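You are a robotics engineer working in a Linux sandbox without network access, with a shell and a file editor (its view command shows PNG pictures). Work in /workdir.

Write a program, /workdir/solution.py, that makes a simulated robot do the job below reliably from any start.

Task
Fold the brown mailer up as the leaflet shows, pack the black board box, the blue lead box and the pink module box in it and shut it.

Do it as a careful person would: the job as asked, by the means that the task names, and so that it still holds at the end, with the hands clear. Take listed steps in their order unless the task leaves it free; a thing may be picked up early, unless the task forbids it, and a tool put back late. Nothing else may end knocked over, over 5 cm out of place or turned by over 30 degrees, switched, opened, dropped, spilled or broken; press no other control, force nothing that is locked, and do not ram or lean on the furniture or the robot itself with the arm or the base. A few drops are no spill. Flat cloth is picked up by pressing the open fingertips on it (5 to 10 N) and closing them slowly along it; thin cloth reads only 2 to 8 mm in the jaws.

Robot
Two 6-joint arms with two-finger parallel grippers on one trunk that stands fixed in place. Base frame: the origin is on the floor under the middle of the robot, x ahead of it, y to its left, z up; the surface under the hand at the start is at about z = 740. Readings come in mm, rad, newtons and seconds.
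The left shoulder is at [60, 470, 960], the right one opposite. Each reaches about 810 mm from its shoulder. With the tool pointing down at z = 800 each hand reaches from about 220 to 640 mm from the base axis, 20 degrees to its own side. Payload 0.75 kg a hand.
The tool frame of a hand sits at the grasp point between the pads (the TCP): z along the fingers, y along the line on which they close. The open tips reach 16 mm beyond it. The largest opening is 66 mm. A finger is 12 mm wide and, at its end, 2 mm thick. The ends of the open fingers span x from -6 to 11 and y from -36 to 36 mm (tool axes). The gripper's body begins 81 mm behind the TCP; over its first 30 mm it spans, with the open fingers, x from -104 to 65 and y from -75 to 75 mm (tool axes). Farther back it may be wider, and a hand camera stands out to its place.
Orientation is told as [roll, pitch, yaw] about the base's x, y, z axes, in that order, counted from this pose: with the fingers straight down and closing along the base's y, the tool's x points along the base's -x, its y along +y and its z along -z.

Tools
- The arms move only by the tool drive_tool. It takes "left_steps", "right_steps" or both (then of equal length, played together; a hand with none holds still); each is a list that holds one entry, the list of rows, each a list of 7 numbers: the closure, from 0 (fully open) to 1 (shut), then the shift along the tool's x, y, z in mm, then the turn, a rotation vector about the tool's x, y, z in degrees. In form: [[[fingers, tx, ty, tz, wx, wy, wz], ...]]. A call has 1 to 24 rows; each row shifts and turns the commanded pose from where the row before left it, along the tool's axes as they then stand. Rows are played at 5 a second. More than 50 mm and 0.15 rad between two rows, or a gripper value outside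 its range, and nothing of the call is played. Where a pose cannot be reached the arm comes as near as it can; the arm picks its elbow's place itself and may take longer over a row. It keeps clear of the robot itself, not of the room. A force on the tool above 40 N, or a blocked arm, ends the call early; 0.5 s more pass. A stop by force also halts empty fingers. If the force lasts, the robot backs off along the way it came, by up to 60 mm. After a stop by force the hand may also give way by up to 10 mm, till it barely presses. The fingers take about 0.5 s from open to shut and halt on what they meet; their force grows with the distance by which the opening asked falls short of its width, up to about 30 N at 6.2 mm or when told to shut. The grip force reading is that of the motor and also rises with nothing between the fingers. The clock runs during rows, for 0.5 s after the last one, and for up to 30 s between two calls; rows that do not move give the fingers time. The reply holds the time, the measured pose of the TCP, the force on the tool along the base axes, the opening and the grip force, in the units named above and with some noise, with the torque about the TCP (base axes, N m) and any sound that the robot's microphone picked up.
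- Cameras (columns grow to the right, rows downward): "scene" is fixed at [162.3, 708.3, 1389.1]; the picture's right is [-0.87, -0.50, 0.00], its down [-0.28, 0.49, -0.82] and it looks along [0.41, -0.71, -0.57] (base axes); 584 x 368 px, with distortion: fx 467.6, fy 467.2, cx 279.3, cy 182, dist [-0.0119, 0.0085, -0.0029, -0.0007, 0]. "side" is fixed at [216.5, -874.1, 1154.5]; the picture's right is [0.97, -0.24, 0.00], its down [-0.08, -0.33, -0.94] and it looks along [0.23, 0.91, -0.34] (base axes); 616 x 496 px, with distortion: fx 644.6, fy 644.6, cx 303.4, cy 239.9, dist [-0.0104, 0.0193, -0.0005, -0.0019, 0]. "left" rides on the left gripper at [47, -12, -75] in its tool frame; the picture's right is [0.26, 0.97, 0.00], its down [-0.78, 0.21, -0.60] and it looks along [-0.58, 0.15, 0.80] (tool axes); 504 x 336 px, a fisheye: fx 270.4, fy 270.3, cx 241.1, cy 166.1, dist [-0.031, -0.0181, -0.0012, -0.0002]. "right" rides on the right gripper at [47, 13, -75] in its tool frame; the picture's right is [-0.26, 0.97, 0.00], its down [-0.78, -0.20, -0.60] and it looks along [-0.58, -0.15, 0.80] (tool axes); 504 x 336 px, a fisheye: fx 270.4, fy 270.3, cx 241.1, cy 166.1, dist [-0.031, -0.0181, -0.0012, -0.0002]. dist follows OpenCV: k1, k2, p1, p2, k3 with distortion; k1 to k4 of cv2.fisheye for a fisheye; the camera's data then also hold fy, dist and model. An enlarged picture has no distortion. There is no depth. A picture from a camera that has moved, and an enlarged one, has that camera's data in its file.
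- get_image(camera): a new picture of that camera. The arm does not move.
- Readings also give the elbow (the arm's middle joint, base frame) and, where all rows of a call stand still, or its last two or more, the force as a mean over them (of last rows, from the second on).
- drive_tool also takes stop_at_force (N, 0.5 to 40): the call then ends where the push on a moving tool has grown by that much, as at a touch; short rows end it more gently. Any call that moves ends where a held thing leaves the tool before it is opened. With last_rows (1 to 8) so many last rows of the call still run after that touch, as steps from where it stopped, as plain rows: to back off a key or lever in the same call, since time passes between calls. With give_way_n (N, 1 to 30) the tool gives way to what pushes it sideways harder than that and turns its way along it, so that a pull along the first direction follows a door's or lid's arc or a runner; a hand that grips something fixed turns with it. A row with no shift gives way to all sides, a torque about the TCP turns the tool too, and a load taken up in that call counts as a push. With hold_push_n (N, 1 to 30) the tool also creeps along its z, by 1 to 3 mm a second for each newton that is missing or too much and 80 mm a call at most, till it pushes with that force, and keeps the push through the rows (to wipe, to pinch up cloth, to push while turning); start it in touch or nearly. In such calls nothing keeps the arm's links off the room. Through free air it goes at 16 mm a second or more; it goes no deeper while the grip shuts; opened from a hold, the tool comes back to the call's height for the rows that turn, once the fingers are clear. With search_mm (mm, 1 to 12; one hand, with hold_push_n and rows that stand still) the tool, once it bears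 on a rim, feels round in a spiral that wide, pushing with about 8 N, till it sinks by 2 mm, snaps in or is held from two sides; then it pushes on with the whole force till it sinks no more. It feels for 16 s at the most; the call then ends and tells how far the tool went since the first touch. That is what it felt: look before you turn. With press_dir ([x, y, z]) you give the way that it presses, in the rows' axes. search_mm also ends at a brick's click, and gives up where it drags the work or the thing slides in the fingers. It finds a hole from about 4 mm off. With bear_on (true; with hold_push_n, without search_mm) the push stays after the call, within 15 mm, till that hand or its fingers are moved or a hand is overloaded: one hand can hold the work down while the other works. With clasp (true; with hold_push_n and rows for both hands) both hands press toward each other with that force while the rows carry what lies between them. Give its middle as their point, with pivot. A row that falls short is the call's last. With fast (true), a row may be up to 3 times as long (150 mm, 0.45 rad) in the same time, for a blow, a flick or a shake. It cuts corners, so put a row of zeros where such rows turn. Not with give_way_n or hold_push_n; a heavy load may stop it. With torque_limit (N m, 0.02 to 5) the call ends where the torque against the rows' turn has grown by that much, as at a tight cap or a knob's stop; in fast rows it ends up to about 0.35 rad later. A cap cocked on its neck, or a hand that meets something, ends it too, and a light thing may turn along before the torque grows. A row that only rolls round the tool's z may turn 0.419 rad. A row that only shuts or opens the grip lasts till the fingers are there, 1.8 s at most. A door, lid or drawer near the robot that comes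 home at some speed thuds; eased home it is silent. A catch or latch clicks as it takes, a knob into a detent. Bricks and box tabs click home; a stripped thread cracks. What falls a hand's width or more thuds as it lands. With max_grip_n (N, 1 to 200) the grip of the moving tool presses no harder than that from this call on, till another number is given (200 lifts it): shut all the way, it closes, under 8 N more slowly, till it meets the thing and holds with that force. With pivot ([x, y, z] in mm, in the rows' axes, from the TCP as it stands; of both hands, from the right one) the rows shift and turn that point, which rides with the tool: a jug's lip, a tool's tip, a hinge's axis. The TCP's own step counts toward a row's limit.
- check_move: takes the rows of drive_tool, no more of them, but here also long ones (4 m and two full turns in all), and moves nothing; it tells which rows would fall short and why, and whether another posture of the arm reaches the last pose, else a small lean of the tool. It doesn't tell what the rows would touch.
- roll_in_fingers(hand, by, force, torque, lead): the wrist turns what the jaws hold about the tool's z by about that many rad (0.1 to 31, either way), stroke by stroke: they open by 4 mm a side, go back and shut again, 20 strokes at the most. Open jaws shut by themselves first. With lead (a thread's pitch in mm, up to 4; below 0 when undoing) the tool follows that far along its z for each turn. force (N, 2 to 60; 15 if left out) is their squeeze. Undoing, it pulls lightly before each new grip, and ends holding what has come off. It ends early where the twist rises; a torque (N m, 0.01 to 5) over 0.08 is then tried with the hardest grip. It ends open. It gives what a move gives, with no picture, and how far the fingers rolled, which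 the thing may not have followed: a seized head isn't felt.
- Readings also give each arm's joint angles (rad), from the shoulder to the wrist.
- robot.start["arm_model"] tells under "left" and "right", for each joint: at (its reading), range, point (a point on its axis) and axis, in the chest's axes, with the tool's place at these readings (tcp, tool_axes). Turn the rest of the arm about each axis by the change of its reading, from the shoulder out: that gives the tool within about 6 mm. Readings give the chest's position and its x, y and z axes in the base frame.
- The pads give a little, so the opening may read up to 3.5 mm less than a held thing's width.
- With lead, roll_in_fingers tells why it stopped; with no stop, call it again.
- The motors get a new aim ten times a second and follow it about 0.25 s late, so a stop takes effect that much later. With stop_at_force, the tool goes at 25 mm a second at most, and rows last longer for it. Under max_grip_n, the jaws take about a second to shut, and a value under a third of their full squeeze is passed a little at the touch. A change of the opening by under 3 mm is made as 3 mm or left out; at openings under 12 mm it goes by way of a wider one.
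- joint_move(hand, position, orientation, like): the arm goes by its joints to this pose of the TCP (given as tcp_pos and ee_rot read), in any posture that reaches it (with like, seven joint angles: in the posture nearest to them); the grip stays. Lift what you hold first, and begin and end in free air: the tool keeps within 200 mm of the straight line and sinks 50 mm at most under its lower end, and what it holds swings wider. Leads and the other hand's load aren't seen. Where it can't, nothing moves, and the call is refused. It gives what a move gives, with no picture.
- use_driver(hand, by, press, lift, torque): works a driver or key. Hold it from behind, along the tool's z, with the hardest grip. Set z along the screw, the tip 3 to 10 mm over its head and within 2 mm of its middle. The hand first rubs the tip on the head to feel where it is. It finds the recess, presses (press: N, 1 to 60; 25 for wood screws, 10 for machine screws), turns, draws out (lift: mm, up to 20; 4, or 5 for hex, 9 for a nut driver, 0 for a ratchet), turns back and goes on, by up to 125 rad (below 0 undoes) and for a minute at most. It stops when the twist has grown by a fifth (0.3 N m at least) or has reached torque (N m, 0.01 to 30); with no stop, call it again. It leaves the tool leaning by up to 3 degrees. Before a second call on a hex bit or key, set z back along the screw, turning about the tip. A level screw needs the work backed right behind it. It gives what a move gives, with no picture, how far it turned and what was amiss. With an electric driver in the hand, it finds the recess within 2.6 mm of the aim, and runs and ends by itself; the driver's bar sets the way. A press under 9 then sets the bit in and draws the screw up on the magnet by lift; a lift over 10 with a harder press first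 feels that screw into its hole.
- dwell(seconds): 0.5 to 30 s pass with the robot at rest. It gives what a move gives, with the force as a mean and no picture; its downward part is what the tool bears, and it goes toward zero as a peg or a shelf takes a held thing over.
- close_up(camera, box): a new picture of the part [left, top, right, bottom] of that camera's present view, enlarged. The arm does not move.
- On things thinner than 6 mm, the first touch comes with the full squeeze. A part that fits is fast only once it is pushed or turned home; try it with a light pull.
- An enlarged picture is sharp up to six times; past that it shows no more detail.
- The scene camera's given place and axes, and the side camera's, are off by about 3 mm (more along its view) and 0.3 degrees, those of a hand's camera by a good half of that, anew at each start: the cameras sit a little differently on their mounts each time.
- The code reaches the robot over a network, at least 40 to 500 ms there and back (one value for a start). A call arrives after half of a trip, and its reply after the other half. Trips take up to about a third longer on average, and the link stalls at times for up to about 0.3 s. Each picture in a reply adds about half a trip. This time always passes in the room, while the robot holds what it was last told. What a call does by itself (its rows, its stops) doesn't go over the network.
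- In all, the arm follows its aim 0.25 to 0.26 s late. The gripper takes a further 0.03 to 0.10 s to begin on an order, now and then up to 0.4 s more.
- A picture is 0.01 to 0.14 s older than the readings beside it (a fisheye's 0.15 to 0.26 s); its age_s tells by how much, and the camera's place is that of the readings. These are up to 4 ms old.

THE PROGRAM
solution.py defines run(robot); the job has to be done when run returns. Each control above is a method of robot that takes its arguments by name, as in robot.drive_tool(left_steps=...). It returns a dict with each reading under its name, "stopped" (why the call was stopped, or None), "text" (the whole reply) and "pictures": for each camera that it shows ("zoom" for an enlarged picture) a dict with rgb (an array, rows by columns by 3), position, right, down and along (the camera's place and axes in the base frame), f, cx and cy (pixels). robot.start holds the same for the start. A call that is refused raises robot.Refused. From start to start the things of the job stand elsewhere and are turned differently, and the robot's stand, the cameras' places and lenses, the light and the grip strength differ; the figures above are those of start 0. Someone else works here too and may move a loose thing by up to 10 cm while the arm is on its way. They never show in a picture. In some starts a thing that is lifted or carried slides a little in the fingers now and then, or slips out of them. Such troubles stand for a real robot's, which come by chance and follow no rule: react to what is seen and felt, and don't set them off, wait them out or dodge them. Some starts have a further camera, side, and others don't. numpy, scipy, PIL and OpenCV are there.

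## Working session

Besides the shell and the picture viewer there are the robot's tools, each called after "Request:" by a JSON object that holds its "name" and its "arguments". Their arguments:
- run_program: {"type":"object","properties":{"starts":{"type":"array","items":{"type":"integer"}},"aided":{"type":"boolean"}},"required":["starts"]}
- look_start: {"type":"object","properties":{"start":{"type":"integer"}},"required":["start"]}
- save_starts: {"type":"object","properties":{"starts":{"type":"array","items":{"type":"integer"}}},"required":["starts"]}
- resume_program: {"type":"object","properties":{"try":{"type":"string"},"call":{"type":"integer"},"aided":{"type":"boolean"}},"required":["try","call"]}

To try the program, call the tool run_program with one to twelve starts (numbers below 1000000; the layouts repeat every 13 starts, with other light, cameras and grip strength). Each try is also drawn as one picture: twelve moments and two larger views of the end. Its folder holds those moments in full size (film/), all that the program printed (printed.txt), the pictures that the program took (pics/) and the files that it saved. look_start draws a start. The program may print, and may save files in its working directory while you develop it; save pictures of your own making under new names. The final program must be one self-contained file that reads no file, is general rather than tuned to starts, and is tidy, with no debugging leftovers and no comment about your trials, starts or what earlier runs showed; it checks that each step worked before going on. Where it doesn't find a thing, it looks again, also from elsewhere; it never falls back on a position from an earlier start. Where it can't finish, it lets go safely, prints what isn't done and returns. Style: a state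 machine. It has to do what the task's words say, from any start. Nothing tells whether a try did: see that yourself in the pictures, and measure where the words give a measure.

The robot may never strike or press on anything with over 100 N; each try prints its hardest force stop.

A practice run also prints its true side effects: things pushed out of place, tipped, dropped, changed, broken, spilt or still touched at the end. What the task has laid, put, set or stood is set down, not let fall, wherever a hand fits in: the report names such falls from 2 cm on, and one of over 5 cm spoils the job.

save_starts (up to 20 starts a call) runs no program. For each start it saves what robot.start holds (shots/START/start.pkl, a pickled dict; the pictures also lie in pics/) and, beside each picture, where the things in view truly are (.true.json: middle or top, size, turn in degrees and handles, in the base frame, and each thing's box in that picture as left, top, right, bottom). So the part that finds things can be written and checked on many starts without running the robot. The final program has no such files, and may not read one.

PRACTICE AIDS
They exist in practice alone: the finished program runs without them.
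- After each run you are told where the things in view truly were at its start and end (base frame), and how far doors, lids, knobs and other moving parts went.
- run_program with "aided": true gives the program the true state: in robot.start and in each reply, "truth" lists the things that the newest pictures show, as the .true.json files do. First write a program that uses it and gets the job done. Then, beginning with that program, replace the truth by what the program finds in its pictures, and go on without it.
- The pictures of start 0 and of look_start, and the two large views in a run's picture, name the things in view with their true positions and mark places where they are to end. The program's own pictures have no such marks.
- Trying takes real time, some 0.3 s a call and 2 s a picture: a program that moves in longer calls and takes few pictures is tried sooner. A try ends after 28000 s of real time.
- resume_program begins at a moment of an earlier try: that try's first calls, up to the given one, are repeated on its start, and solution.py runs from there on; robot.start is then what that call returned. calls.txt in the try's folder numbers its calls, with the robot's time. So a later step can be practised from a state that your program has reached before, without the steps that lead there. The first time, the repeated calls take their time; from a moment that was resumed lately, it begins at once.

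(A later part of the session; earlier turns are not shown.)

```bash
cd /workdir; cat parts/00*.py 2>/dev/null; cat parts/20_vision.py
```

```text
# ---------------------------------------------------------------- pictures

# Cuts through a finger: place along the tool's z, span in x, span outward from the pad.
FINGER_SECTIONS = [(19, (-6, 9), (-1.5, 4)), (-14, (-17, 18), (1, 19)), (-44, (-30, 26), (4, 36)),
                   (-70, (-36, 26), (5, 50))]


def project(cam, points):
    """Pixels of base-frame points; points that the lens cannot see land far outside."""
    d = np.asarray(points, float) - cam["position"]
    x, y, z = d @ cam["right"], d @ cam["down"], d @ cam["along"]
    k = cam.get("dist")
    if cam.get("model") == "fisheye":
        r = np.hypot(x, y) + 1e-9
        t = np.minimum(np.arctan2(r, z), 1.5)
        scale = t * (1 + k[0] * t**2 + k[1] * t**4 + k[2] * t**6 + k[3] * t**8) / r
        scale = np.where(t > 1.2, scale * (1 + 10 * (t - 1.2)), scale)
        a, b = x * scale, y * scale
    else:
        z = np.maximum(z, 1.0)
        a, b = np.clip(x / z, -3, 3), np.clip(y / z, -3, 3)
        if k is not None:
            r2 = np.minimum(a * a + b * b, 1.5)
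            radial = 1 + k[0] * r2 + k[1] * r2**2 + k[4] * r2**3
            a, b = (a * radial + 2 * k[2] * a * b + k[3] * (r2 + 2 * a * a),
                    b * radial + k[2] * (r2 + 2 * b * b) + 2 * k[3] * a * b)
    return np.stack([cam["cx"] + cam["f"] * a, cam["cy"] + cam.get("fy", cam["f"]) * b], -1)


def moved_camera(cam, rot, shift):
    """The camera after the rigid motion p -> rot p + shift."""
    moved = {key: rot @ cam[key] for key in ("right", "down", "along")}
    return dict(cam, position=rot @ cam["position"] + shift, **moved)


def nudged_camera(cam, nudge):
    """The camera shifted (mm) and turned (degrees) in its own axes."""
    axes = np.column_stack([cam["right"], cam["down"], cam["along"]])
    rot = from_rotvec(axes @ np.radians(nudge[3:]))
    return moved_camera(cam, rot, cam["position"] + axes @ nudge[:3] - rot @ cam["position"])


def sample(image, pixels):
    pixels = pixels.astype(np.float32)
    return cv2.remap(image, pixels[..., 0], pixels[..., 1], cv2.INTER_LINEAR,
                     borderValue=(np.nan,) * 4)


def table_grid(step, xs=(150, 780), ys=(-600, 460), z=TABLE):
    x, y = np.meshgrid(np.arange(*xs, step), np.arange(*ys, step), indexing="ij")
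    return np.stack([x, y, np.full(x.shape, z)], -1).astype(float)


def table_colour(cam):
    """The colour that the bare table top has in a picture, or None if it shows too little."""
    seen = sample(cam["rgb"].astype(np.float32),
                  project(cam, table_grid(10, (250, 620), (-480, 380)))).reshape(-1, 3)
    seen = seen[np.isfinite(seen).all(1)]
    if len(seen) < 60:
        return None
    return np.median(seen[seen[:, 2] >= np.percentile(seen[:, 2], 80)], 0) + 1


def balanced(cam, white):
    """A picture's colours with the table as white, and NaN for what is hidden."""
    colours = cv2.GaussianBlur(cam["rgb"].astype(np.float32), (0, 0), 0.6) / np.float32(white)
    if "hidden" in cam:
        colours[cam["hidden"]] = np.nan
    return colours


def brownness(colours):
    return (colours[..., 0] - colours[..., 2]) / (colours.sum(-1) + 0.06)


def is_card(colours):
    total = colours.sum(-1) + 0.06
    green = (2 * colours[..., 1] - colours[..., 0] - colours[..., 2]) / total
    return (brownness(colours) > 0.075) & (np.abs(green) < 0.075) & (total > 0.35)


def is_table(colours):
    return (np.abs(brownness(colours)) < 0.04) & (colours.mean(-1) > 0.55)


def find_blank(views):
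    """Match the flat blank's shape with a top view of the table; gives it and a score to 1."""
    step, half = 5.0, 62
    grid = table_grid(step)
    votes, count = np.zeros(grid.shape[:2]), np.zeros(grid.shape[:2])
    for cam in views:
        colours = sample(cam["colours"], project(cam, grid))
        card, table = is_card(colours), is_table(colours)
        votes += card * 1.0 - table
        count += card | table
    votes = cv2.copyMakeBorder((votes / np.maximum(count, 1)).astype(np.float32),
                               half, half, half, half, cv2.BORDER_CONSTANT, value=0)
    best = (-1.0, None)
    for heading in range(-180, 180, 3):
        shape = np.zeros((2 * half + 1,) * 2, np.uint8)
        for outline in OUTLINES.values():
            cells = (outline @ turn(UP, heading).T)[:, 1::-1] / step + half
            cv2.fillPoly(shape, [np.round(cells * 8).astype(np.int32)], 1, shift=3)
        pattern = 2.0 * shape - cv2.dilate(shape, np.ones((11, 11), np.uint8))
        match = cv2.matchTemplate(votes, pattern.astype(np.float32), cv2.TM_CCORR)
        match /= np.abs(pattern).sum()
        i, j = np.unravel_index(match.argmax(), match.shape)
        if match[i, j] > best[0]:
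            best = (float(match[i, j]), Mailer(grid[i, j, 0], grid[i, j, 1], float(heading)))
    return best[1], best[0]


def silhouette(cam, mailer, names=PANELS):
    mask = np.zeros(cam["rgb"].shape[:2], np.uint8)
    frames = mailer.frames()
    for name in names:
        rot, shift = frames[name]
        for face in (-CARD / 2, 0, CARD / 2):
            pixels = project(cam, (OUTLINES[name] + face * UP) @ rot.T + shift)
            cv2.fillPoly(mask, [np.round(pixels * 8).astype(np.int32)], 1, shift=3)
    return mask


class Contour:
    """Points of the mailer's outline in one picture, with the pixels where they are found."""

    def __init__(self, cam, mailer, reach_mm):
        frames, mask = mailer.frames(), silhouette(cam, mailer).astype(np.float32)
        names, points, pixels, normals = [], [], [], []
        for name, (rot, shift) in frames.items():
            flat, outward = BORDERS[name]
            place = flat @ rot.T + shift
            here = project(cam, place)
            along = unit(project(cam, place + np.cross(UP, outward) @ rot.T) - here)
            normal = along[:, ::-1] * [1, -1]
            normal *= np.sign(((project(cam, place + outward @ rot.T) - here) * normal)
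                              .sum(1))[:, None]
            face = np.sign(((project(cam, place + rot[:, 2]) - here) * normal).sum(1))
            flat = flat + CARD / 2 * face[:, None] * UP
            here = project(cam, flat @ rot.T + shift)
            beyond = here[:, None] + normal[:, None] * np.array([2.5, 5.0])[:, None]
            keep = sample(mask, beyond).sum(1) < 0.2
            names += [name] * int(keep.sum())
            points.append(flat[keep])
            pixels.append(here[keep])
            normals.append(normal[keep])
        self.names, self.points = np.array(names, str), np.vstack(points)
        self.found, self.normals = np.vstack(pixels), np.vstack(normals)
        self.scale = np.ones(len(names))
        if names:
            self.search(cam, mailer, reach_mm)

    def search(self, cam, mailer, reach_mm):
        """Look along each normal for the step from card to something light and not brown."""
        self.scale = np.linalg.norm(self.places(mailer.frames()) - cam["position"], axis=1) / cam["f"]
        reach = np.clip(reach_mm / self.scale, 2.5, 45)
        gap = int(np.clip(2 * CARD / np.median(self.scale), 5, 16))
        offsets = np.arange(-np.ceil(reach.max()) - gap, np.ceil(reach.max()) + gap + 0.1, 0.5)
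        colours = sample(cam["colours"],
                         self.found[:, None] + self.normals[:, None] * offsets[:, None])
        brown, light = brownness(colours), colours[..., 2]
        mid = np.arange(2 * gap, len(offsets) - 2 * gap)
        inside = np.minimum(brown[:, mid - 2 * gap], brown[:, mid - gap - 2])
        outside = np.maximum(brown[:, mid + 4], brown[:, mid + gap + 2])
        valid = ((inside - outside > 0.05) & (outside < 0.06) & (outside > -0.06)
                 & (np.minimum(light[:, mid + 4], light[:, mid + gap + 2]) > 0.4)
                 & (np.abs(offsets[mid]) <= reach[:, None]))
        rise = np.nan_to_num(light[:, mid + 1] - light[:, mid - 1])
        score = np.where(valid, rise * (1 - 0.3 * np.abs(offsets[mid]) / reach[:, None]), 0)
        best = np.clip(score.argmax(1), 1, len(mid) - 2)
        rows = np.arange(len(best))
        a, b, c = (rise[rows, best + k] for k in (-1, 0, 1))
        fine = np.clip((c - a) / (2 * np.maximum(2 * b - a - c, 1e-6)), -1, 1)
        self.found = self.found + self.normals * (offsets[mid][best] + fine / 2)[:, None]
        keep = score[rows, best] > 0.03
        for field in ("names", "points", "found", "normals", "scale"):
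            setattr(self, field, getattr(self, field)[keep])

    def places(self, frames):
        places = np.empty_like(self.points)
        for name in set(self.names):
            rot, shift = frames[name]
            chosen = self.names == name
            places[chosen] = self.points[chosen] @ rot.T + shift
        return places

    def misses(self, cam, frames):
        """How far the model's points lie from the found edges, in mm."""
        off = project(cam, self.places(frames)) - self.found
        return (off * self.normals).sum(1) * self.scale


def fit_contours(model, spreads, reaches, start=None):
    """Fit parameters x, of known spreads about zero, where model(x) gives (cameras, mailer).

    Gives x, its standard errors and the number of outline points that agree with it."""
    spreads = np.asarray(spreads, float)
    x = np.zeros(len(spreads)) if start is None else np.array(start, float)
    prior = np.diag(spreads**-2)
    for reach in reaches:
        cams, mailer = model(x)
        contours = [Contour(cam, mailer, reach) for cam in cams]

        def misses(y):
            cams, mailer = model(y)
            frames = mailer.frames()
            return np.concatenate([c.misses(cam, frames) for c, cam in zip(contours, cams)])

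        miss = misses(x)
        jac = np.stack([(misses(x + 0.05 * e) - miss) / 0.05 for e in np.eye(len(x))], 1)
        soft = max(0.7, reach / 4)
        move = np.zeros(len(x))
        for _ in range(8):
            weight = 0.25 / (soft**2 + (miss + jac @ move)**2)
            normal = jac.T @ (jac * weight[:, None]) + prior
            move = -np.linalg.solve(normal, jac.T @ (weight * miss) + prior @ x)
        x = x + move
    agree = int((np.abs(miss + jac @ move) < 1.5).sum())
    return x, np.sqrt(np.diag(np.linalg.inv(normal))), agree
```

```bash
cd /workdir; cat parts/25_items.py parts/30_motion.py
```

```text
def hidden_pixels(cam, tcp, axes, gap):
    """What the hand's own fingers and the rim of its lens take from its camera's picture."""
    rows, columns = np.indices(cam["rgb"].shape[:2])
    hidden = (np.hypot(columns - cam["cx"], rows - cam["cy"]) > 0.94 * cam["f"]).astype(np.uint8)
    for side in (1, -1):
        points = np.array([(x, side * (gap / 2 + y), z) for z, xs, ys in FINGER_SECTIONS
                           for x in np.linspace(*xs, 5) for y in ys])
        pixels = project(cam, tcp + points @ axes.T)
        cv2.fillConvexPoly(hidden, cv2.convexHull(np.round(pixels).astype(np.int32)), 1)
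    return hidden > 0


def has_colour(name, colours):
    """Where the colours are those of the named box, apart from its label."""
    total = colours.sum(-1) + 0.06
    red, green, blue = np.moveaxis(colours, -1, 0) / total
    if name == "blue":
        return blue - red > 0.09
    if name == "pink":
        return (red - green > 0.04) & (blue - green > 0)
    return (total < 1.35) & (np.abs(blue - red) < 0.09) & (red - green < 0.03)


def item_outline(cam, x, y, heading, size):
    """The part of the table that a box covers as seen from a camera."""
    corners = np.array([(a, b, c) for a in (-0.5, 0.5) for b in (-0.5, 0.5) for c in (0, 1)])
    corners = [x, y, TABLE] + (corners * size) @ turn(UP, heading).T - cam["position"]
    shadow = cam["position"] + corners * ((TABLE - cam["position"][2]) / corners[:, 2:])
    return shadow[cv2.convexHull(shadow[:, :2].astype(np.float32), returnPoints=False)[:, 0], :2]


def beyond_outline(outline, points):
    """How far points lie outside a convex outline; below zero inside it."""
    normals = unit(np.roll(outline, -1, 0) - outline)[:, ::-1] * [1, -1]
    return (points @ normals.T - (outline * normals).sum(1)).max(1)


def fit_item(cam, name, rim):
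    """Fit a box, lying flat or on its side, to points of its outline: (miss in mm, item)."""
    length, width, height = SIZES[name]
    seen, fits = rim.mean(0), []
    for size, doubt in (((length, width, height), 0.0), ((length, height, width), 1.0)):
        def misses(x):
            return beyond_outline(item_outline(cam, *x, size), rim)

        guess = seen + (cam["position"][:2] - seen) * size[2] / 2 / (cam["position"][2] - TABLE)
        for heading in (0, 60, 120):
            fit = least_squares(misses, [*guess, heading], loss="soft_l1", max_nfev=15)
            fits.append((np.abs(fit.fun).mean() + doubt, Item(name, *fit.x, size)))
    return min(fits, key=lambda fit: fit[0])


def grown(mask, cells):
    return cv2.dilate(mask.astype(np.uint8), np.ones((2 * cells + 1,) * 2, np.uint8)) > 0


def sightings(cam, name):
    """What in a picture may be the named box on the table, as (doubt, item)."""
    step = 1.5
    grid = table_grid(step, (200, 770), (-590, 440))
    colours = sample(cam["colours"], project(cam, grid))
    unseen = ~np.isfinite(colours).all(-1)
    if name != "black":
        unseen |= has_colour("black", colours) & (colours.sum(-1) < 0.9)
    mask = ~grown(~grown(has_colour(name, colours), 3), 3)
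    usable, clear = grown(mask, 2) & ~grown(unseen, 2), ~grown(unseen, 2)
    for blob in cv2.findContours(mask.astype(np.uint8), cv2.RETR_EXTERNAL, cv2.CHAIN_APPROX_NONE)[0]:
        hull = cv2.convexHull(blob)
        area = cv2.contourArea(hull) * step**2
        if not 1200 < area < 14000:
            continue
        inside = cv2.fillConvexPoly(np.zeros(mask.shape, np.uint8), hull, 1) > 0
        rim = grid[inside & grown(~inside, 1) & usable][::3, :2]
        around = colours[grown(inside, 5) & ~inside & clear]
        if min(len(rim), len(around)) < 20:
            continue
        miss, item = fit_item(cam, name, rim)
        outline = item_outline(cam, *item.centre[:2], item.heading, item.size)
        label = (colours[inside & ~grown(~inside, 4)].mean(-1) > 0.6).sum() * step**2
        yield (miss + 5 * abs(1 - area / cv2.contourArea(outline.astype(np.float32)))
               + 4 * (~is_table(around) & ~is_card(around)).mean()
               + 0.4 * np.linalg.norm(item.centre - cam["position"]) / cam["f"]
               + 2.5 * (name == "black" and label < 300)), item


def find_item(views, name):
    """The likeliest sighting of a box in these pictures, or None."""
    doubt, item = min((seen for cam in views for seen in sightings(cam, name)),
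                      key=lambda seen: seen[0], default=(np.inf, None))
    log('   find',name,f'{doubt:.1f}',item and (item.centre,round(item.heading),item.size[2]))
    return item if doubt < 5.5 else None


# ---------------------------------------------------------------- arms

TIP = 16.0      # from the TCP to the fingertips
WRIST = 216.0   # from the fingertips back to the wrist
REACH = 604.0   # from the shoulder to the wrist, at the most
JAW = 33.0      # from the TCP to one open finger


class Trouble(Exception):
    """A step did not go as meant."""


class Goal:
    """A waypoint of the fingertips, in the base frame. What is left out stays as it is.

    finger picks a point beside the middle, force is what the tips are to push with,
    pace is the mm per row and rows the least number of rows."""

    def __init__(self, point=None, axes=None, shift=(0, 0, 0), grip=None, force=None,
                 finger=0.0, pace=30.0, rows=1):
        self.point, self.axes, self.shift, self.finger = point, axes, shift, finger
        self.grip, self.force, self.pace, self.rows = grip, force, pace, rows


class Arm:
    """One soft arm: its joints as read, as aimed at, and the pose that is commanded."""

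    STIFFNESS = np.array([43.0, 265.0, 227.0, 10.0, 37.0, 10.4])    # N m per rad
    DEAD_BAND = np.radians([0.1, 0.08, 0.1, 0.25, 0.2, 0.5])

    def __init__(self, start, hand):
        self.kin = Kinematics(start, hand)
        self.q = self.kin.home
        self.offsets, self.sense, self.grip = np.zeros(6), np.zeros(6), 0.0
        self.let_be()

    def let_be(self):
        """Take the place where the arm stands as its aim and command."""
        self.aim, self.command = self.q, self.kin.forward(self.q)
        self.force, self.trim = np.zeros(3), np.zeros(6)

    def pose(self, q=None):
        """The true fingertip point and tool axes."""
        tcp, axes = self.kin.forward((self.q if q is None else q) + self.offsets)
        return tcp + TIP * axes[:, 2], axes

    def lag(self):
        return self.pose()[0] - self.pose(self.aim)[0]

    def solve(self, tip, axes, q):
        q, miss = self.kin.inverse(tip - TIP * axes[:, 2], axes, q + self.offsets)
        return q - self.offsets, miss

    def spare_reach(self, tip, axes):
        """By how many mm the wrist stays inside its reach at this pose."""
        wrist = tip - WRIST * axes[:, 2]
        return REACH - np.linalg.norm(wrist - self.kin.chain(self.q)[2][1])

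    def ease(self, tip, axes):
        """How well a pose suits the arm; below zero it is too near a joint's stop, the end of
        the reach or the straight wrist."""
        seeds = ([*self.kin.home[:5], spin] for spin in (0, -2, 2))
        q, miss = min((self.solve(tip, axes, np.array(q)) for q in seeds), key=lambda found: found[1])
        to_stop = np.abs(self.kin.limits - q[:, None]).min()
        return min(self.spare_reach(tip, axes), 150 * (q[4] - 0.3), 200 * (to_stop - 0.08)) - miss

    def plan(self, goals):
        """Joint angles, grip and force, row by row."""
        steps = [(self.aim, self.grip, self.force)]
        for goal in goals:
            steps += self.leg(goal, *steps[-1])
        return steps[1:]

    def leg(self, goal, q, grip, force):
        """The rows to one goal; the wrist spins the long way round if its stop is in the way."""
        tip, axes = self.pose(q)
        start = tip + goal.finger * axes[:, 1]
        way = (start if goal.point is None else goal.point) + goal.shift - start
        change = np.eye(3) if goal.axes is None else axes.T @ goal.axes
        tilt = unit(np.cross(UP, change[:, 2])) * np.arccos(np.clip(change[2, 2], -1, 1))
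        spin = to_rotvec(from_rotvec(-tilt) @ change)[2]
        gain = np.zeros(3) if goal.force is None else goal.force - force
        grip = grip if goal.grip is None else goal.grip
        paths = []
        for spin in (spin, spin - np.copysign(2 * np.pi, spin)):
            count = int(np.ceil(max(goal.rows, np.linalg.norm(way) / goal.pace,
                                    np.linalg.norm([*tilt, spin]) / 0.105)))
            steps, joints, worst = [], q, 0.0
            for part in np.arange(1, count + 1) / count:
                now = axes @ from_rotvec(tilt * part) @ from_rotvec(spin * part * UP)
                joints, miss = self.solve(start + way * part - goal.finger * now[:, 1], now, joints)
                steps.append((joints, grip, force + gain * part))
                worst = max(worst, miss)
            if worst < 6:
                return steps
            if miss < 6:
                paths.append((worst, steps))
        if not paths:
            raise Trouble(f"the place {np.round(start + way)} is out of reach")
        return min(paths, key=lambda path: path[0])[1]

    def lead(self, q, force):
        """How far the joints must be commanded ahead to beat friction and to push."""
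        tcp, axes, points, joints = self.kin.chain(q + self.offsets)
        torque = np.cross(joints, tcp + TIP * axes[:, 2] - points) @ force / 1000
        shoulder = np.interp(np.hypot(*(tcp - points[1])[:2]), [330, 600], [0.5, 1.3])
        friction = np.where(self.sense > 0, [0.3, 0.45, 0.35, 0.2, 0.15, 0.2],
                            [0.3, shoulder, 0.4, 0.2, 0.15, 0.2])
        return torque / self.STIFFNESS + np.radians(friction) * self.sense + self.trim

    def row(self, q, grip, force):
        self.sense = np.clip(self.sense + (q - self.aim) / np.radians(0.1), -1, 1)
        self.aim, self.grip, self.force = q, grip, force
        (tcp, axes), (new_tcp, new_axes) = self.command, self.kin.forward(q + self.lead(q, force))
        shift, swing = axes.T @ (new_tcp - tcp), to_rotvec(axes.T @ new_axes)
        scale = 1 / max(1, np.linalg.norm(shift) / 49.5, np.linalg.norm(swing) / 0.149)
        self.command = (tcp + axes @ shift * scale, axes @ from_rotvec(swing * scale))
        return [float(grip), *(shift * scale).tolist(), *np.degrees(swing * scale).tolist()]

    def correct(self):
        """Lead on the joints that stick short of their aim."""
        miss = self.aim - self.q
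        off = np.abs(miss) > self.DEAD_BAND
        onward = np.sign(miss) == np.sign(self.sense)
        self.trim = np.where(off, (self.trim + 0.8 * miss) * onward, self.trim)
        self.sense = np.where(off, np.sign(miss), self.sense)
        return [(self.aim, self.grip, self.force)]


class Body:
    """Both arms, moved along waypoints."""

    def __init__(self, robot):
        self.robot, self.reply, self.clicks = robot, robot.start, 0
        self.arms = {hand: Arm(robot.start, hand) for hand in HANDS}

    def move(self, ways, settle=False, **options):
        """ways gives a list of goals for each hand that is to move; they run together."""
        plans = {hand: self.arms[hand].plan(goals) for hand, goals in ways.items()}
        for hand in ways:
            self.arms[hand].trim = np.zeros(6)
        self.play(plans, **options)
        for _ in range(3 if settle else 0):
            lagging = [hand for hand in ways if np.linalg.norm(self.arms[hand].lag()) > 1.2]
            if lagging:
                self.play({hand: self.arms[hand].correct() for hand in lagging})

    def play(self, plans, carrying=False, **options):
        """Send the rows. Card that slips from between the fingers ends a call; unless
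        something is being carried, the rest of the rows follow."""
        first, length = 0, max(map(len, plans.values()))
        while first < length:
            indices = range(first, min(first + 24, length))
            steps = {hand + "_steps": [[self.arms[hand].row(*plan[min(i, len(plan) - 1)])
                                        for i in indices]] for hand, plan in plans.items()}
            self.reply = self.robot.drive_tool(**steps, **options)
            for hand, arm in self.arms.items():
                arm.q = np.array(self.reply[hand + "_joint angles"])[Kinematics.JOINTS]
            self.clicks += self.reply["text"].count("click")
            stopped = self.reply["stopped"]
            if not stopped and "out of reach" not in self.reply["text"]:
                first += 24
                continue
            for hand in HANDS if stopped else plans:
                arm = self.arms[hand]
                plans.setdefault(hand, [(arm.aim, arm.grip, arm.force)])
                arm.let_be()
            slip = re.search(r"row (\d+).*left the tool", stopped or "")
            if carrying or not slip:
                raise Trouble(f"the arm was stopped: {stopped or 'out of reach'}")
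            first = min(first + max(1, int(slip[1])), length - 1)

    def gap(self, hand):
        return self.reply[hand + "_finger_gap"]


# ---------------------------------------------------------------- cameras

class Eyes:
    """Takes pictures and knows how far each camera sits from its given place."""

    PLACE = ("x", "y", "heading")

    def __init__(self, robot, body):
        self.robot, self.body, self.arms = robot, body, body.arms
        self.fixed = {name: dict(view, rgb=None, shape=view["rgb"].shape[1::-1])
                      for name, view in robot.start["pictures"].items() if name in ("scene", "side")}
        self.nudges = {name: np.zeros(6) for name in [*HANDS, *self.fixed]}
        self.white = {}

    def shoot(self, name, middle=None):
        """A picture. That of a fixed camera is enlarged round the middle, if one is given."""
        if name in self.fixed and middle is not None:
            whole = self.fixed[name]
            reach = 290 * whole["f"] / np.linalg.norm(middle - whole["position"]) * np.array([1, 0.75])
            box = np.clip(project(whole, middle) + [-reach, reach], 0, whole["shape"]).astype(int)
            if (box[1] - box[0]).min() > 40:
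                reply = self.robot.close_up(camera=name, box=box.ravel().tolist())
                return dict(reply["pictures"]["zoom"], name=name)
        view = dict(self.robot.get_image(camera=name)["pictures"][name], name=name)
        if name in HANDS:
            arm = self.arms[name]
            view.update(q=arm.q, hidden=hidden_pixels(view, *arm.kin.forward(arm.q), self.body.gap(name)))
        return view

    def learn_colours(self, views):
        for name in {view["name"] for view in views}:
            found = [table_colour(view) for view in views if view["name"] == name]
            found = [colour for colour in found if colour is not None]
            self.white[name] = np.median(found, 0) if found else np.full(3, 180.0)
        for view in views:
            view["colours"] = balanced(view, self.white[view["name"]])

    def placed(self, view):
        """A picture with its camera's true place."""
        cam = nudged_camera(view, self.nudges[view["name"]])
        if view["name"] not in HANDS:
            return cam
        arm = self.arms[view["name"]]
        tcp, axes = arm.kin.forward(view["q"])
        true_tcp, true_axes = arm.kin.forward(view["q"] + arm.offsets)
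        rot = true_axes @ axes.T
        return moved_camera(cam, rot, true_tcp - rot @ tcp)

    def look(self, *names, middle=None):
        views = [self.shoot(name, middle) for name in names]
        return [self.placed(dict(view, colours=balanced(view, self.white[view["name"]])))
                for view in views]

    def calibrate(self, views, mailer):
        """Fit the blank's place, the joints' offsets and the cameras' mounts to the pictures."""
        def model(x):
            blocks = x[3:].reshape(-1, 6)
            for hand, block in zip(HANDS, blocks):
                self.arms[hand].offsets = np.radians(block)
            self.nudges = dict(zip(self.nudges, blocks[2:]))
            return [self.placed(view) for view in views], mailer.changed(self.PLACE, x)

        spreads = ([15, 15, 4] + [1.5, 0.5, 0.6, 3, 0.7, 3] * 2 + ([1.7] * 3 + [0.18] * 3) * 2
                   + [3, 3, 6, 0.3, 0.3, 0.3] * len(self.fixed))
        x, _, agree = fit_contours(model, spreads, [40, 40, 30, 20, 12, 6, 4, 3])
        return model(x)[1], agree
```

```bash
cd /workdir; cat parts/40_job.py parts/50_walls.py
```

```text
# ---------------------------------------------------------------- the job

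HOLD = 19.0         # N asked of a hand that pins the mailer
LIGHT_HOLD = 14.0
SETTING_TIME = 15   # s for which a crease is kept overbent, so that it springs back less
WALL_TIME = 45      # the same for the front and the back wall
MIDDLE_U = 4.0      # the middle of the room that the tuck flap leaves
GRIP_OFFSET = 6.0   # a box is held this far off its middle, to keep the hand from the lid
OVERVIEW = ((-30, 260, 250), (-160, 160, 280))      # places of a hand's camera, from the mailer
TABLE_VIEWS = [((260, 300, 1060), (440, 340, TABLE)), ((360, 260, 1060), (600, 240, TABLE)),
               ((290, 400, 1040), (360, 420, TABLE)), ((330, 170, 1070), (420, 40, TABLE)),
               ((420, 380, 1040), (600, 380, TABLE)), ((420, 170, 1090), (620, 60, TABLE))]
TABLE_MAP = table_grid(10)
WORK_AREA = {"right": -365, "left": 275}     # the hands sweep low between these y
LIFT_STEPS = np.r_[6.5:20:0.75, 20:40:1.25]


class Job:
    def __init__(self, robot):
        self.body = Body(robot)
        self.arms, self.move = self.body.arms, self.body.move
        self.eyes = Eyes(robot, self.body)
        self.mailer, self.items, self.bare = None, {}, False

    def at(self, hand, u, v, z, pose=None, push=None, finger=0.0, **more):
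        """A goal in the mailer's frame, told for the left hand and mirrored for the right."""
        s, m = SIGN[hand], self.mailer
        if pose is not None:
            more["axes"] = m.axes @ attitude(hand, *pose)
        if push is not None:
            more["force"] = m.axes @ (np.array(push, float) * [1, s, 1])
        return Goal(m.to_base([u, s * v, z]), finger=s * finger, **more)

    def on(self, hand, panel, point, angles, pose=None, push=None, ride=False, **more):
        """A goal at a point of a panel, told in the flat blank, for the creases at these angles.
        The push turns with the panel; the pose does so with ride."""
        s = SIGN[hand]
        folded = self.mailer.supposing({sided(hand, name): a for name, a in angles.items()})
        rot, shift = folded.frames()[sided(hand, panel)]
        goal = self.at(hand, 0, 0, 0, pose, **more)
        goal.point = rot @ (np.array(point, float) * [1, s, 1]) + shift
        if ride:
            goal.axes = rot @ attitude(hand, *pose)
        if push is not None:
            goal.force = rot @ (np.array(push, float) * [1, s, 1])
        return goal

    def place_of(self, hand, finger=0.0):
        """Where the fingertips are, in the terms of at()."""
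        tip, axes = self.arms[hand].pose()
        return self.mailer.to_local(tip + SIGN[hand] * finger * axes[:, 1]) * [1, SIGN[hand], 1]

    def hold(self, hand, u, v, pose, back=0, down=HOLD):
        """Pin the mailer to the table with the shut fingertips."""
        self.move({hand: [self.at(hand, u - back, v, 75, pose, grip=1.0),
                          self.at(hand, u - back, v, 20), self.at(hand, u, v, 16)]}, settle=True)
        self.move({hand: [self.at(hand, u, v, 4, pace=6),
                          Goal(force=-down * UP, rows=2)]})

    def let_go(self, *hands, height=70):
        self.move({hand: [Goal(force=np.zeros(3), rows=2), Goal(shift=8 * UP, pace=4),
                          Goal(shift=(height - 8) * UP)] for hand in hands})

    def reach_in(self, hand, u, v, pose, back=10, down=HOLD):
        """Pin the floor between the standing walls, with the hand's slim side to the lid."""
        self.move({hand: [self.at(hand, -60, 210, 130, (0, 15, 10, 190), grip=1.0),
                          self.at(hand, u - back - 10, v + 20, 125, pose)]})
        self.hold(hand, u, v, pose, back, down)

    def reach_out(self, hand):
        v = self.place_of(hand)[1]
        self.move({hand: [Goal(force=np.zeros(3), rows=2), Goal(shift=10 * UP, pace=5),
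                          self.at(hand, -5, v, 30), self.at(hand, -20, v + 10, 125),
                          self.at(hand, -60, 210, 140), self.at(hand, -60, 210, 140, (0, 10, 0, 60))]})

    def wait(self, seconds):
        for left in range(seconds, 0, -30):
            self.body.robot.dwell(seconds=min(left, 30))

    def brace(self, hand, push, rows=4, down=HOLD):
        """The goal for the holding hand that answers this push of the working hand."""
        force = self.mailer.axes @ (np.array(push, float) * [1, SIGN[hand], 1])
        return {OTHER[hand]: [Goal(force=-down * UP - force, rows=rows)]}

    def meet_edge(self, hand, u, v, push):
        """Push the outer finger along the table against the edge of a flat flap, firmly enough
        to lift that edge by friction. Gives the height at which the fingertip reads there."""
        def at(v, z, **more):
            return self.at(hand, u, v, z, finger=JAW, **more)

        self.move({hand: [at(v + 10, 70, pose=(0, 8), grip=0.0), at(v + 10, 13)]}, settle=True)
        self.move({hand: [at(v + 10, -3, pace=5, push=(0, 0, -2)), Goal(rows=2)]})
        level = self.place_of(hand, JAW)[2]
        self.move({hand: [at(v, level - 1, push=(0, -push, -2.5), rows=7), Goal(rows=3)],
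                   **self.brace(hand, (0, -0.85 * push, 0), rows=8)})
        say(self,hand,f'met {level:.1f}',JAW)
        self.move({hand: [at(v, level + rise, push=(0, -push, 0), rows=6) for rise in (1, 3, 5)]})
        return level

    # ------------------------------------------------------------ looking

    def viewpoint(self, hand, eye, target):
        """The goal that puts a hand's camera at eye, with the target just off the fingertips."""
        x, y, z = np.subtract(target, eye)
        lean = np.degrees(np.arctan2(-SIGN[hand] * y, -z))
        axes = attitude(hand, 0, lean, np.degrees(np.arctan2(x, np.hypot(y, z))) - 19)
        return Goal(eye + axes @ [-47, 0, 91], axes, grip=0.0, force=np.zeros(3))

    def look_at_mailer(self, hands=HANDS, target=(20, 0, 30), eyes=OVERVIEW):
        """Pictures from these hands, each from several places, and from the fixed cameras."""
        origin = np.clip(self.mailer.origin, [340, -70, TABLE], [420, 30, TABLE])
        views = []
        for eye in eyes:
            self.move({hand: [self.viewpoint(hand, origin + np.multiply(eye, [1, SIGN[hand], 1]),
                                             self.mailer.to_base(np.multiply(target, [1, SIGN[hand], 1]))),
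                              Goal(rows=2)] for hand in hands})
            views += self.eyes.look(*hands)
        return views + self.eyes.look(*self.eyes.fixed, middle=self.mailer.to_base([30, 0, 60]))

    def inspect(self, creases=(), hands=HANDS, **aim):
        """Measure where the mailer lies and how far these creases are folded."""
        self.mailer = track(self.look_at_mailer(hands, **aim), self.mailer, creases)

    def survey(self):
        """Find the blank, and learn from it where the hands and cameras truly are."""
        views = [self.eyes.shoot(name) for name in self.eyes.nudges]
        self.eyes.learn_colours(views)
        blank, score = find_blank(views)
        x, y = np.clip([blank.x, blank.y], [330, -70], [380, 30])
        views = []
        for dx, dy, z, *pose in ((-30, 150, 160, 30, 30, -15), (0, 140, 120, 0, 20, 0),
                                 (-40, 150, 170, -25, 0, -8), (20, 150, 110, -55, 0, 15),
                                 (50, 190, 140, -85, 0, 0), (-50, 175, 165, -72, 0, 5),
                                 (-40, 170, 190, 0, 35, 0)):
            self.move({hand: [Goal(np.array([x + dx, y + s * dy, TABLE + z]),
                                   attitude(hand, *pose), grip=0.0), Goal(rows=2)]
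                       for hand, s in SIGN.items()})
            views += [self.eyes.shoot(hand) for hand in HANDS]
        views += [self.eyes.shoot(name, blank.to_base([70, 0, 0])) for name in self.eyes.fixed]
        self.eyes.learn_colours(views)
        blank, score = find_blank(views)
        self.mailer, agree = self.eyes.calibrate(views, blank)
        note(self, 'survey', score, agree, [np.degrees(a.offsets) for a in self.arms.values()], views=views)

    def find_items(self, names):
        """Look over the table, from one place after another, till these boxes are found."""
        missing = set(names)
        for eye, target in TABLE_VIEWS:
            self.move({hand: [self.viewpoint(hand, np.multiply(eye, [1, s, 1]),
                                             np.multiply(target, [1, s, 1])), Goal(rows=2)]
                       for hand, s in SIGN.items()})
            views = self.eyes.look(*HANDS, *self.eyes.fixed)
            note(self,'table',views=views)
            for cam in views:
                self.bare = self.bare | is_table(sample(cam["colours"], project(cam, TABLE_MAP)))
            for name in sorted(missing):
                self.items[name] = find_item(views, name)
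            missing = {name for name in missing if not self.items[name]}
            if not missing:
                return
        raise Trouble(f"the {min(missing)} box is not to be seen")

    # ------------------------------------------------------------ sliding

    def press_points(self, start, end):
        """Two flat places of the mailer, far apart, that the hands reach all along a slide."""
        spots = [(0, s * v) for v in (195, 145) for s in (1, -1)]
        if max(start.angles.values()) < 10:
            spots += [(u, s * v) for u, v in ((-80, 70), (85, 70), (170, 60), (240, 45))
                      for s in (1, -1)]

        def fits(hand, spot):
            tips = [mailer.to_base([*spot, CARD]) for mailer in (start, end)]
            return all(tip[0] > 250 and self.arms[hand].spare_reach(
                tip + 70 * UP, attitude(hand, 0, 20)) > 5 for tip in tips)

        def width(pair):
            return min((m.axes[:2, :2] @ np.subtract(*pair))[1] for m in (start, end))

        pairs = [(a, b) for a in spots if fits("left", a) for b in spots if fits("right", b)]
        if not pairs or max(map(width, pairs)) < 130:
            raise Trouble("the mailer lies out of reach")
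        return dict(zip(HANDS, max(pairs, key=width)))

    def slide(self, x, y, heading):
        """Draw the mailer toward a place with a fingertip of each hand, by 40 degrees at most."""
        start = self.mailer
        way = np.array([x - start.x, y - start.y, wrap(heading - start.heading)])
        way[2] = np.clip(way[2], -40, 40)
        stages = [start.changed(Eyes.PLACE, part * way) for part in np.linspace(0, 1, 7)]
        spots = self.press_points(start, stages[-1])

        def over(hand, mailer, z, **more):
            return Goal(mailer.to_base([*spots[hand], z]), attitude(hand, 0, 20), **more)

        def drawing(hand):
            goals = [over(hand, mailer, 4, pace=10) for mailer in stages]
            for before, goal in zip(goals, goals[1:]):
                goal.force = unit(goal.point - before.point) - 5 * UP
            return goals[1:]

        self.move({hand: [over(hand, start, 70, grip=1.0), over(hand, start, 14)]
                   for hand in HANDS}, settle=True)
        self.move({hand: [over(hand, start, 4, pace=5), Goal(force=-5 * UP, rows=2), *drawing(hand)]
                   for hand in HANDS})
        self.mailer = stages[-1]
        self.let_go(*HANDS)

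    # ------------------------------------------------------------ front and back wall

    def by_wing(self, back, wing, lid=0.0, tipped=0.0, reach=116, **more):
        """The right hand's goal while it holds its wing, with the back wall at this angle and
        the floor tipped up about the front crease."""
        goal = self.on("right", "wing", (182, reach, CARD / 2),
                       {"back": back, "lid": lid, "wing": wing}, (0, 90, 0, 180), ride=True, **more)
        rot = turn(self.mailer.axes[:, 1], -tipped)
        crease = self.mailer.to_base([-WALL_U, 0, CARD / 2])
        goal.point, goal.axes = crease + rot @ (goal.point - crease), rot @ goal.axes
        return goal

    def raise_wing(self):
        """Bend up the right wing, which serves as a handle for the walls."""
        self.hold("left", 172, 35, (0, 35, 6))
        level = self.meet_edge("right", 178, 141, 4.5)

        def edge(a, push):
            return self.on("right", "wing", (178, 141, level * cosd(a)), {"wing": a},
                           (0, 8), (0, -push, 0), finger=JAW)

        self.move({"right": [edge(a, 4) for a in [*LIFT_STEPS, *range(40, 81, 4)]]})
        self.wait(6)
        self.mailer.angles["right wing"] = 38
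        self.move({"right": [*(edge(a, 0) for a in range(72, 30, -8)),
                             self.at("right", 170, 175, 70, (0, 20))],
                   **self.brace("right", (0, 0, 0))})
        self.let_go("left")

    def take_wing(self):
        self.move({"right": [self.at("right", 150, 180, 110, (0, 35, 0, 90), grip=0.68),
                             self.by_wing(0, 40, reach=152)]}, settle=True)
        self.move({"right": [self.by_wing(0, 40, pace=8), Goal(grip=1.0, rows=4)]})

    def start_front_crease(self):
        """Pin the front wall and tip up the rest, so that the wall's edge stays off the table."""
        def tipping(angles):
            return {"right": [self.by_wing(0, 40 - 0.4 * a, tipped=a) for a in angles]}

        self.move(tipping(range(4, 53, 4)))
        self.wait(8)
        self.move(tipping(range(48, 19, -4)))
        self.let_go("left")
        self.move(tipping(range(16, -1, -4)))
        self.mailer.angles["front"] = 22

    def fold_back_wall(self):
        self.hold("left", 0, 185, (0, 28, 0))
        self.move({"right": [self.by_wing(b, np.interp(b, [0, 100, 160], [40, 0, -35]))
                             for b in range(4, 149, 4)]})

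        def ridge(b, off=0, **more):
            return self.on("left", "lid", (LID_U + 7, 30, -off), {"back": b, "lid": 6},
                           (0, 20, -8), **more)

        self.let_go("left", height=90)
        self.move({"left": [ridge(138, shift=50 * UP), ridge(138, 8)]}, settle=True)
        self.move({"left": [ridge(b, push=(0, 0, (b - 136) * 0.6)) for b in range(138, 155, 2)],
                   "right": [self.by_wing(b, -35) for b in range(148, 161, 2)]})
        self.move({"right": [self.by_wing(160, -35, lid) for lid in range(-2, -15, -3)]})
        self.wait(WALL_TIME); say(self,'left','ridge'); see(self,'ridge',size=400)
        self.move({"left": [ridge(140, push=(0, 0, 0), rows=4), ridge(140, shift=50 * UP)],
                   "right": [self.by_wing(146, -30, rows=4)]})
        self.hold("left", 0, 185, (0, 28, 0))
        self.move({"right": [*(self.by_wing(b, np.interp(b, [88, 160], [-7, -35]))
                               for b in range(138, 87, -5)),
                             Goal(grip=0.3, rows=3), self.by_wing(90, -7, reach=180)]})
        self.mailer.angles.update({"back": 90, "lid": 1, "right wing": -5,
                                   "left back ear": -39, "right back ear": -39})
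        self.move({"right": [self.at("right", 60, 240, 170, (0, 50, 0, 90)),
                             self.at("right", -40, 220, 150, (0, 10))]})
        self.let_go("left")

    def fold_front_wall(self):
        def edge(a, effort=1.0, off=0, **more):
            grip, slope = np.interp(a, [90, 116], [0, 0.4]), max(0, 68 - a)
            pose = (66, np.interp(a, [60, 150], [20, 24]), -10)
            aside = np.interp(a, [50, 110], [0, 1])
            push = (np.interp(a, [20, 100, 150], [3.5, 3, 1.5]), -2.5 * aside,
                    np.interp(a, [20, 60, 160], [2, 2.5, 4]))
            point = (-LID_U + 11 * cosd(slope) - off, -25 - 8 * aside, -11 * sind(slope))
            return self.on("right", "front", point, {"front": a}, pose, effort * np.array(push),
                           finger=JAW * (1 - grip), grip=grip, **more)

        start = self.mailer.angles["front"]
        self.hold("left", 27, 120, (0, 36, 9), back=17)
        self.move({"right": [edge(start, 0, 14, shift=60 * UP), edge(start, 0, 14)]}, settle=True)
        self.move({"right": [edge(start, rows=6)], **self.brace("right", (3, 0, 0), 6)})
        say(self,'left'); see(self,'met',save=False)
        self.move({"right": [edge(a) for a in np.arange(start + 3, 121, 4)]})
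        angle = 120
        for effort in (7, 11, 15, 18, 21, 24, 26):
            slant = min(angle + 25, 176)
            push = effort * np.array([sind(slant) / 2, 0.12, cosd(slant) / 1.35])
            goal = edge(angle + 4, rows=4)
            goal.force = self.mailer.axes @ push
            self.move({"right": [goal], **self.brace("right", push * [1, -1, 0], 4, HOLD - 2)})
            u, _, z = self.place_of("right", 0.6 * JAW)
            angle = np.clip(np.degrees(np.arctan2(z - 3, -u - WALL_U)), 120, 150)
            say(self,'right',f'{effort} {angle:.0f}',JAW*.6); say(self,'left'); see(self,'top',save=False)
            if angle >= 150:
                break
        self.wait(WALL_TIME); say(self,'right','top',JAW*.6); see(self,'top',size=300)
        self.mailer.angles.update({"front": 92, "left front ear": -39, "right front ear": -39})
        self.move({"right": [*(edge(a, 0) for a in range(150, 69, -10)),
                             self.at("right", -90, -20, 85, (66, 10), finger=JAW),
                             self.at("right", -70, 210, 130, (0, 10))],
                   **self.brace("right", (0, 0, 0))})
        self.move({"left": [Goal(force=np.zeros(3), rows=2), self.at("left", 20, 125, 25, pace=6),
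                            self.at("left", 0, 200, 60), self.at("left", -60, 210, 130, (0, 20))]})

    # ------------------------------------------------------------ ears and side walls

    def fold_ear(self, hand, wall):
        """Sweep an ear round with the shut fingertips, low down so that the wall stays."""
        name, ahead = wall + " ear", wall == "back"
        start = self.mailer.angles[sided(hand, name)]

        def face(a, reach=43, off=0, **more):
            point = ((WALL_U + 15) * (1 if ahead else -1), EAR_V + reach,
                     np.interp(a, [0, 60, 100], [-9, -6, -3]) - off)
            pitches = [0, 10, 12, 16] if ahead else [4, 4, -6, -15]
            pose = (0, np.interp(a, [70, 140], [50, 50 if ahead else 40]),
                    np.interp(a, [0, 40, 140, 170], pitches), -70)
            goal = self.on(hand, name, point, {name: a}, pose, **more)
            goal.point[2] = TABLE + np.interp(a, [0, 90, 140], [20, 20, 13])
            return goal

        before = face(start, 95, 13, shift=30 * UP) if ahead else face(start, 43, 13, shift=70 * UP)
        self.move({hand: [before, face(start, 43, 13)]}, settle=True)
        self.move({hand: [face(a, push=(0, 0, np.interp(a - start, [0, 18, 170], [0.3, 1.1, 1.4])))
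                          for a in np.linspace(start, 146, 27)]})
        self.wait(SETTING_TIME)
        self.mailer.angles[sided(hand, name)] = 88
        self.move({hand: [*(face(a, push=(0, 0, 0)) for a in range(140, 69, -10)),
                          self.at(hand, 10 if ahead else -10, 195, 60)]})

    def fold_ears(self, hand):
        self.reach_in(OTHER[hand], -2, 15, (0, 21, 9, 190), down=LIGHT_HOLD + 2)
        self.move({hand: [self.at(hand, -60, 190, 110, (0, 30, 0, -30), grip=1.0)]})
        self.fold_ear(hand, "front")
        self.fold_ear(hand, "back")
        self.move({hand: [self.at(hand, -60, 210, 130, (0, 20))]})
        self.reach_out(OTHER[hand])

    def on_flap(self, hand, outer, bow, reach, off, pose=None, push=None, u=0, **more):
        """A goal outside a side flap's inner panel; bow is the fold of its two upper creases."""
        return self.on(hand, "inner", (u, INNER_V + reach, -off),
                       {"outer": outer, "rim": bow / 2, "inner": bow / 2}, pose, push, **more)

    def start_flap(self, hand):
        """Lift a side flap by its edge till that edge stays off the table."""
        level = self.meet_edge(hand, 0, EDGE_V, 4)

        def edge(a, push):
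            return self.on_flap(hand, 0, a, EDGE_V - INNER_V, -level * cosd(a), (0, 8),
                                push * np.array([0, -cosd(min(a, 15)), sind(min(a, 15))]), finger=JAW)

        self.move({hand: [edge(a, 4) for a in LIFT_STEPS]})
        self.wait(10)
        self.mailer.angles.update({hand + " rim": 10, hand + " inner": 10})
        self.move({hand: [*(edge(a, 0) for a in range(34, 15, -6)),
                          self.at(hand, 0, 245, 40, finger=JAW)],
                   **self.brace(hand, (0, 0, 0))})

    def raise_side_wall(self, hand):
        """Get one open finger under the flap's edge and carry the wall up against the ears."""
        angles = self.mailer.angles
        outer, bow = angles[hand + " outer"], angles[hand + " rim"] + angles[hand + " inner"]

        def under(outer, bow, push=0.0, off=0, **more):
            slope = max(0, 55 - outer - bow)
            goal = self.on_flap(hand, outer, bow, 57 - 14 * cosd(slope) + off, 14 * sind(slope),
                                (0, np.interp(outer, [30, 80], [38, 46]), 4), (0, 0, push),
                                finger=JAW, grip=0.0, **more)
            goal.point[2] = max(goal.point[2], TABLE + 4)
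            return goal

        self.move({hand: [under(outer, bow, off=22)]}, settle=True)
        self.move({hand: [under(outer, bow, 0.8, pace=5)], **self.brace(hand, (0, -0.8, 0))})
        self.move({hand: [under(a, bow + min(a - outer, 18), 1.2)
                          for a in np.arange(outer + 2, 91, 3)]})
        self.move({hand: [under(91, b, 2) for b in np.linspace(bow + 22, 75, 8)]})
        self.wait(SETTING_TIME)
        see(self,'over',at=(0,SIGN[hand]*100,60),size=400,cam='scene')
        angles.update({hand + " outer": 52, hand + " rim": 25, hand + " inner": 18})
        self.move({hand: [*(under(a, a - 20) for a in range(85, 34, -10)),
                          self.at(hand, -20, 220, 140, (0, 20))],
                   **self.brace(hand, (0, 0, 0))})

    def roll_side_wall(self, hand):
        """Press the inner panel over with one finger, then pinch it against the outer wall."""
        angles = self.mailer.angles
        outer, bow = angles[hand + " outer"], angles[hand + " rim"] + angles[hand + " inner"]
        u = -10

        def face(outer, bow, push=0.0, off=0, **more):
            return self.on_flap(hand, outer, bow, 42, 2 + off,
                                (0, np.interp(bow, [60, 110], [22, 12]), 9, 190), (0, 0, push),
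                                u, finger=JAW, grip=0.0, **more)

        def astride(z, grip, lean, **more):
            return self.at(hand, u, WALL_V + 2.5, z, (0, lean, 9, 184), finger=-max(JAW * (1 - grip), 6),
                           grip=grip, **more)

        self.move({hand: [self.at(hand, -50, 220, 140, (0, 15, 10, 190), grip=0.0),
                          face(outer, bow, off=18)]}, settle=True)
        self.move({hand: [*(face(a, bow + 0.3 * (a - outer), 1) for a in np.linspace(outer, 91, 12)),
                          *(face(91, b, 2) for b in np.linspace(bow + 18, 100, 10))]})
        self.move({hand: [astride(z, grip, lean, push=(0, 0, -2), rows=2) for z, grip, lean in
                          ((42, 0.1, 11), (36, 0.2, 9), (28, 0.22, 7), (22, 0.25, 5), (18, 0.3, 3))]})
        self.wait(SETTING_TIME)
        see(self,'down',save=False,cam='scene')
        self.body.clicks = 0
        for attempt in range(3):
            self.move({hand: [astride(23, grip, 0, push=(0, 0, 0)) for grip in np.linspace(0.36, 1, 10)]},
                      max_grip_n=200)
            say(self,hand,'pinch')
            self.move({hand: [Goal(rows=3), astride(10, 1, 0, push=(0, 0, -11), rows=12), Goal(rows=3)]},
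                      max_grip_n=8)
            say(self,hand,'slid'); see(self,'slid',save=False,cam='scene')
            self.move({hand: [Goal(force=np.zeros(3), rows=2), Goal(grip=0.6, rows=3),
                              astride(23, 0.6, 0, pace=8)]}, max_grip_n=200)
            if self.body.clicks >= 2:
                break
        angles.update({hand + " outer": 90, hand + " rim": 92, hand + " inner": 87})
        self.move({hand: [Goal(shift=60 * UP, pace=15), self.at(hand, -60, 210, 130, (0, 15, 10, 190))]})

    def seat_side_wall(self, hand):
        """Press on the rim with the flank of the fingers, so that the tabs go right home."""
        def over(z, **more):
            return self.at(hand, -5, 86, z, (0, 50, 4, -70), grip=1.0, **more)

        self.move({hand: [self.at(hand, -40, 190, 120, (0, 30, 0, -30)), over(84)]}, settle=True)
        self.move({hand: [over(66, pace=5), over(61, push=(0, 0, -9), rows=5), Goal(rows=3)]})
        say(self,hand,'seat')
        self.move({hand: [over(66, push=(0, 0, 0), rows=3), over(88, pace=10),
                          self.at(hand, -60, 210, 130, (0, 20))]})
```

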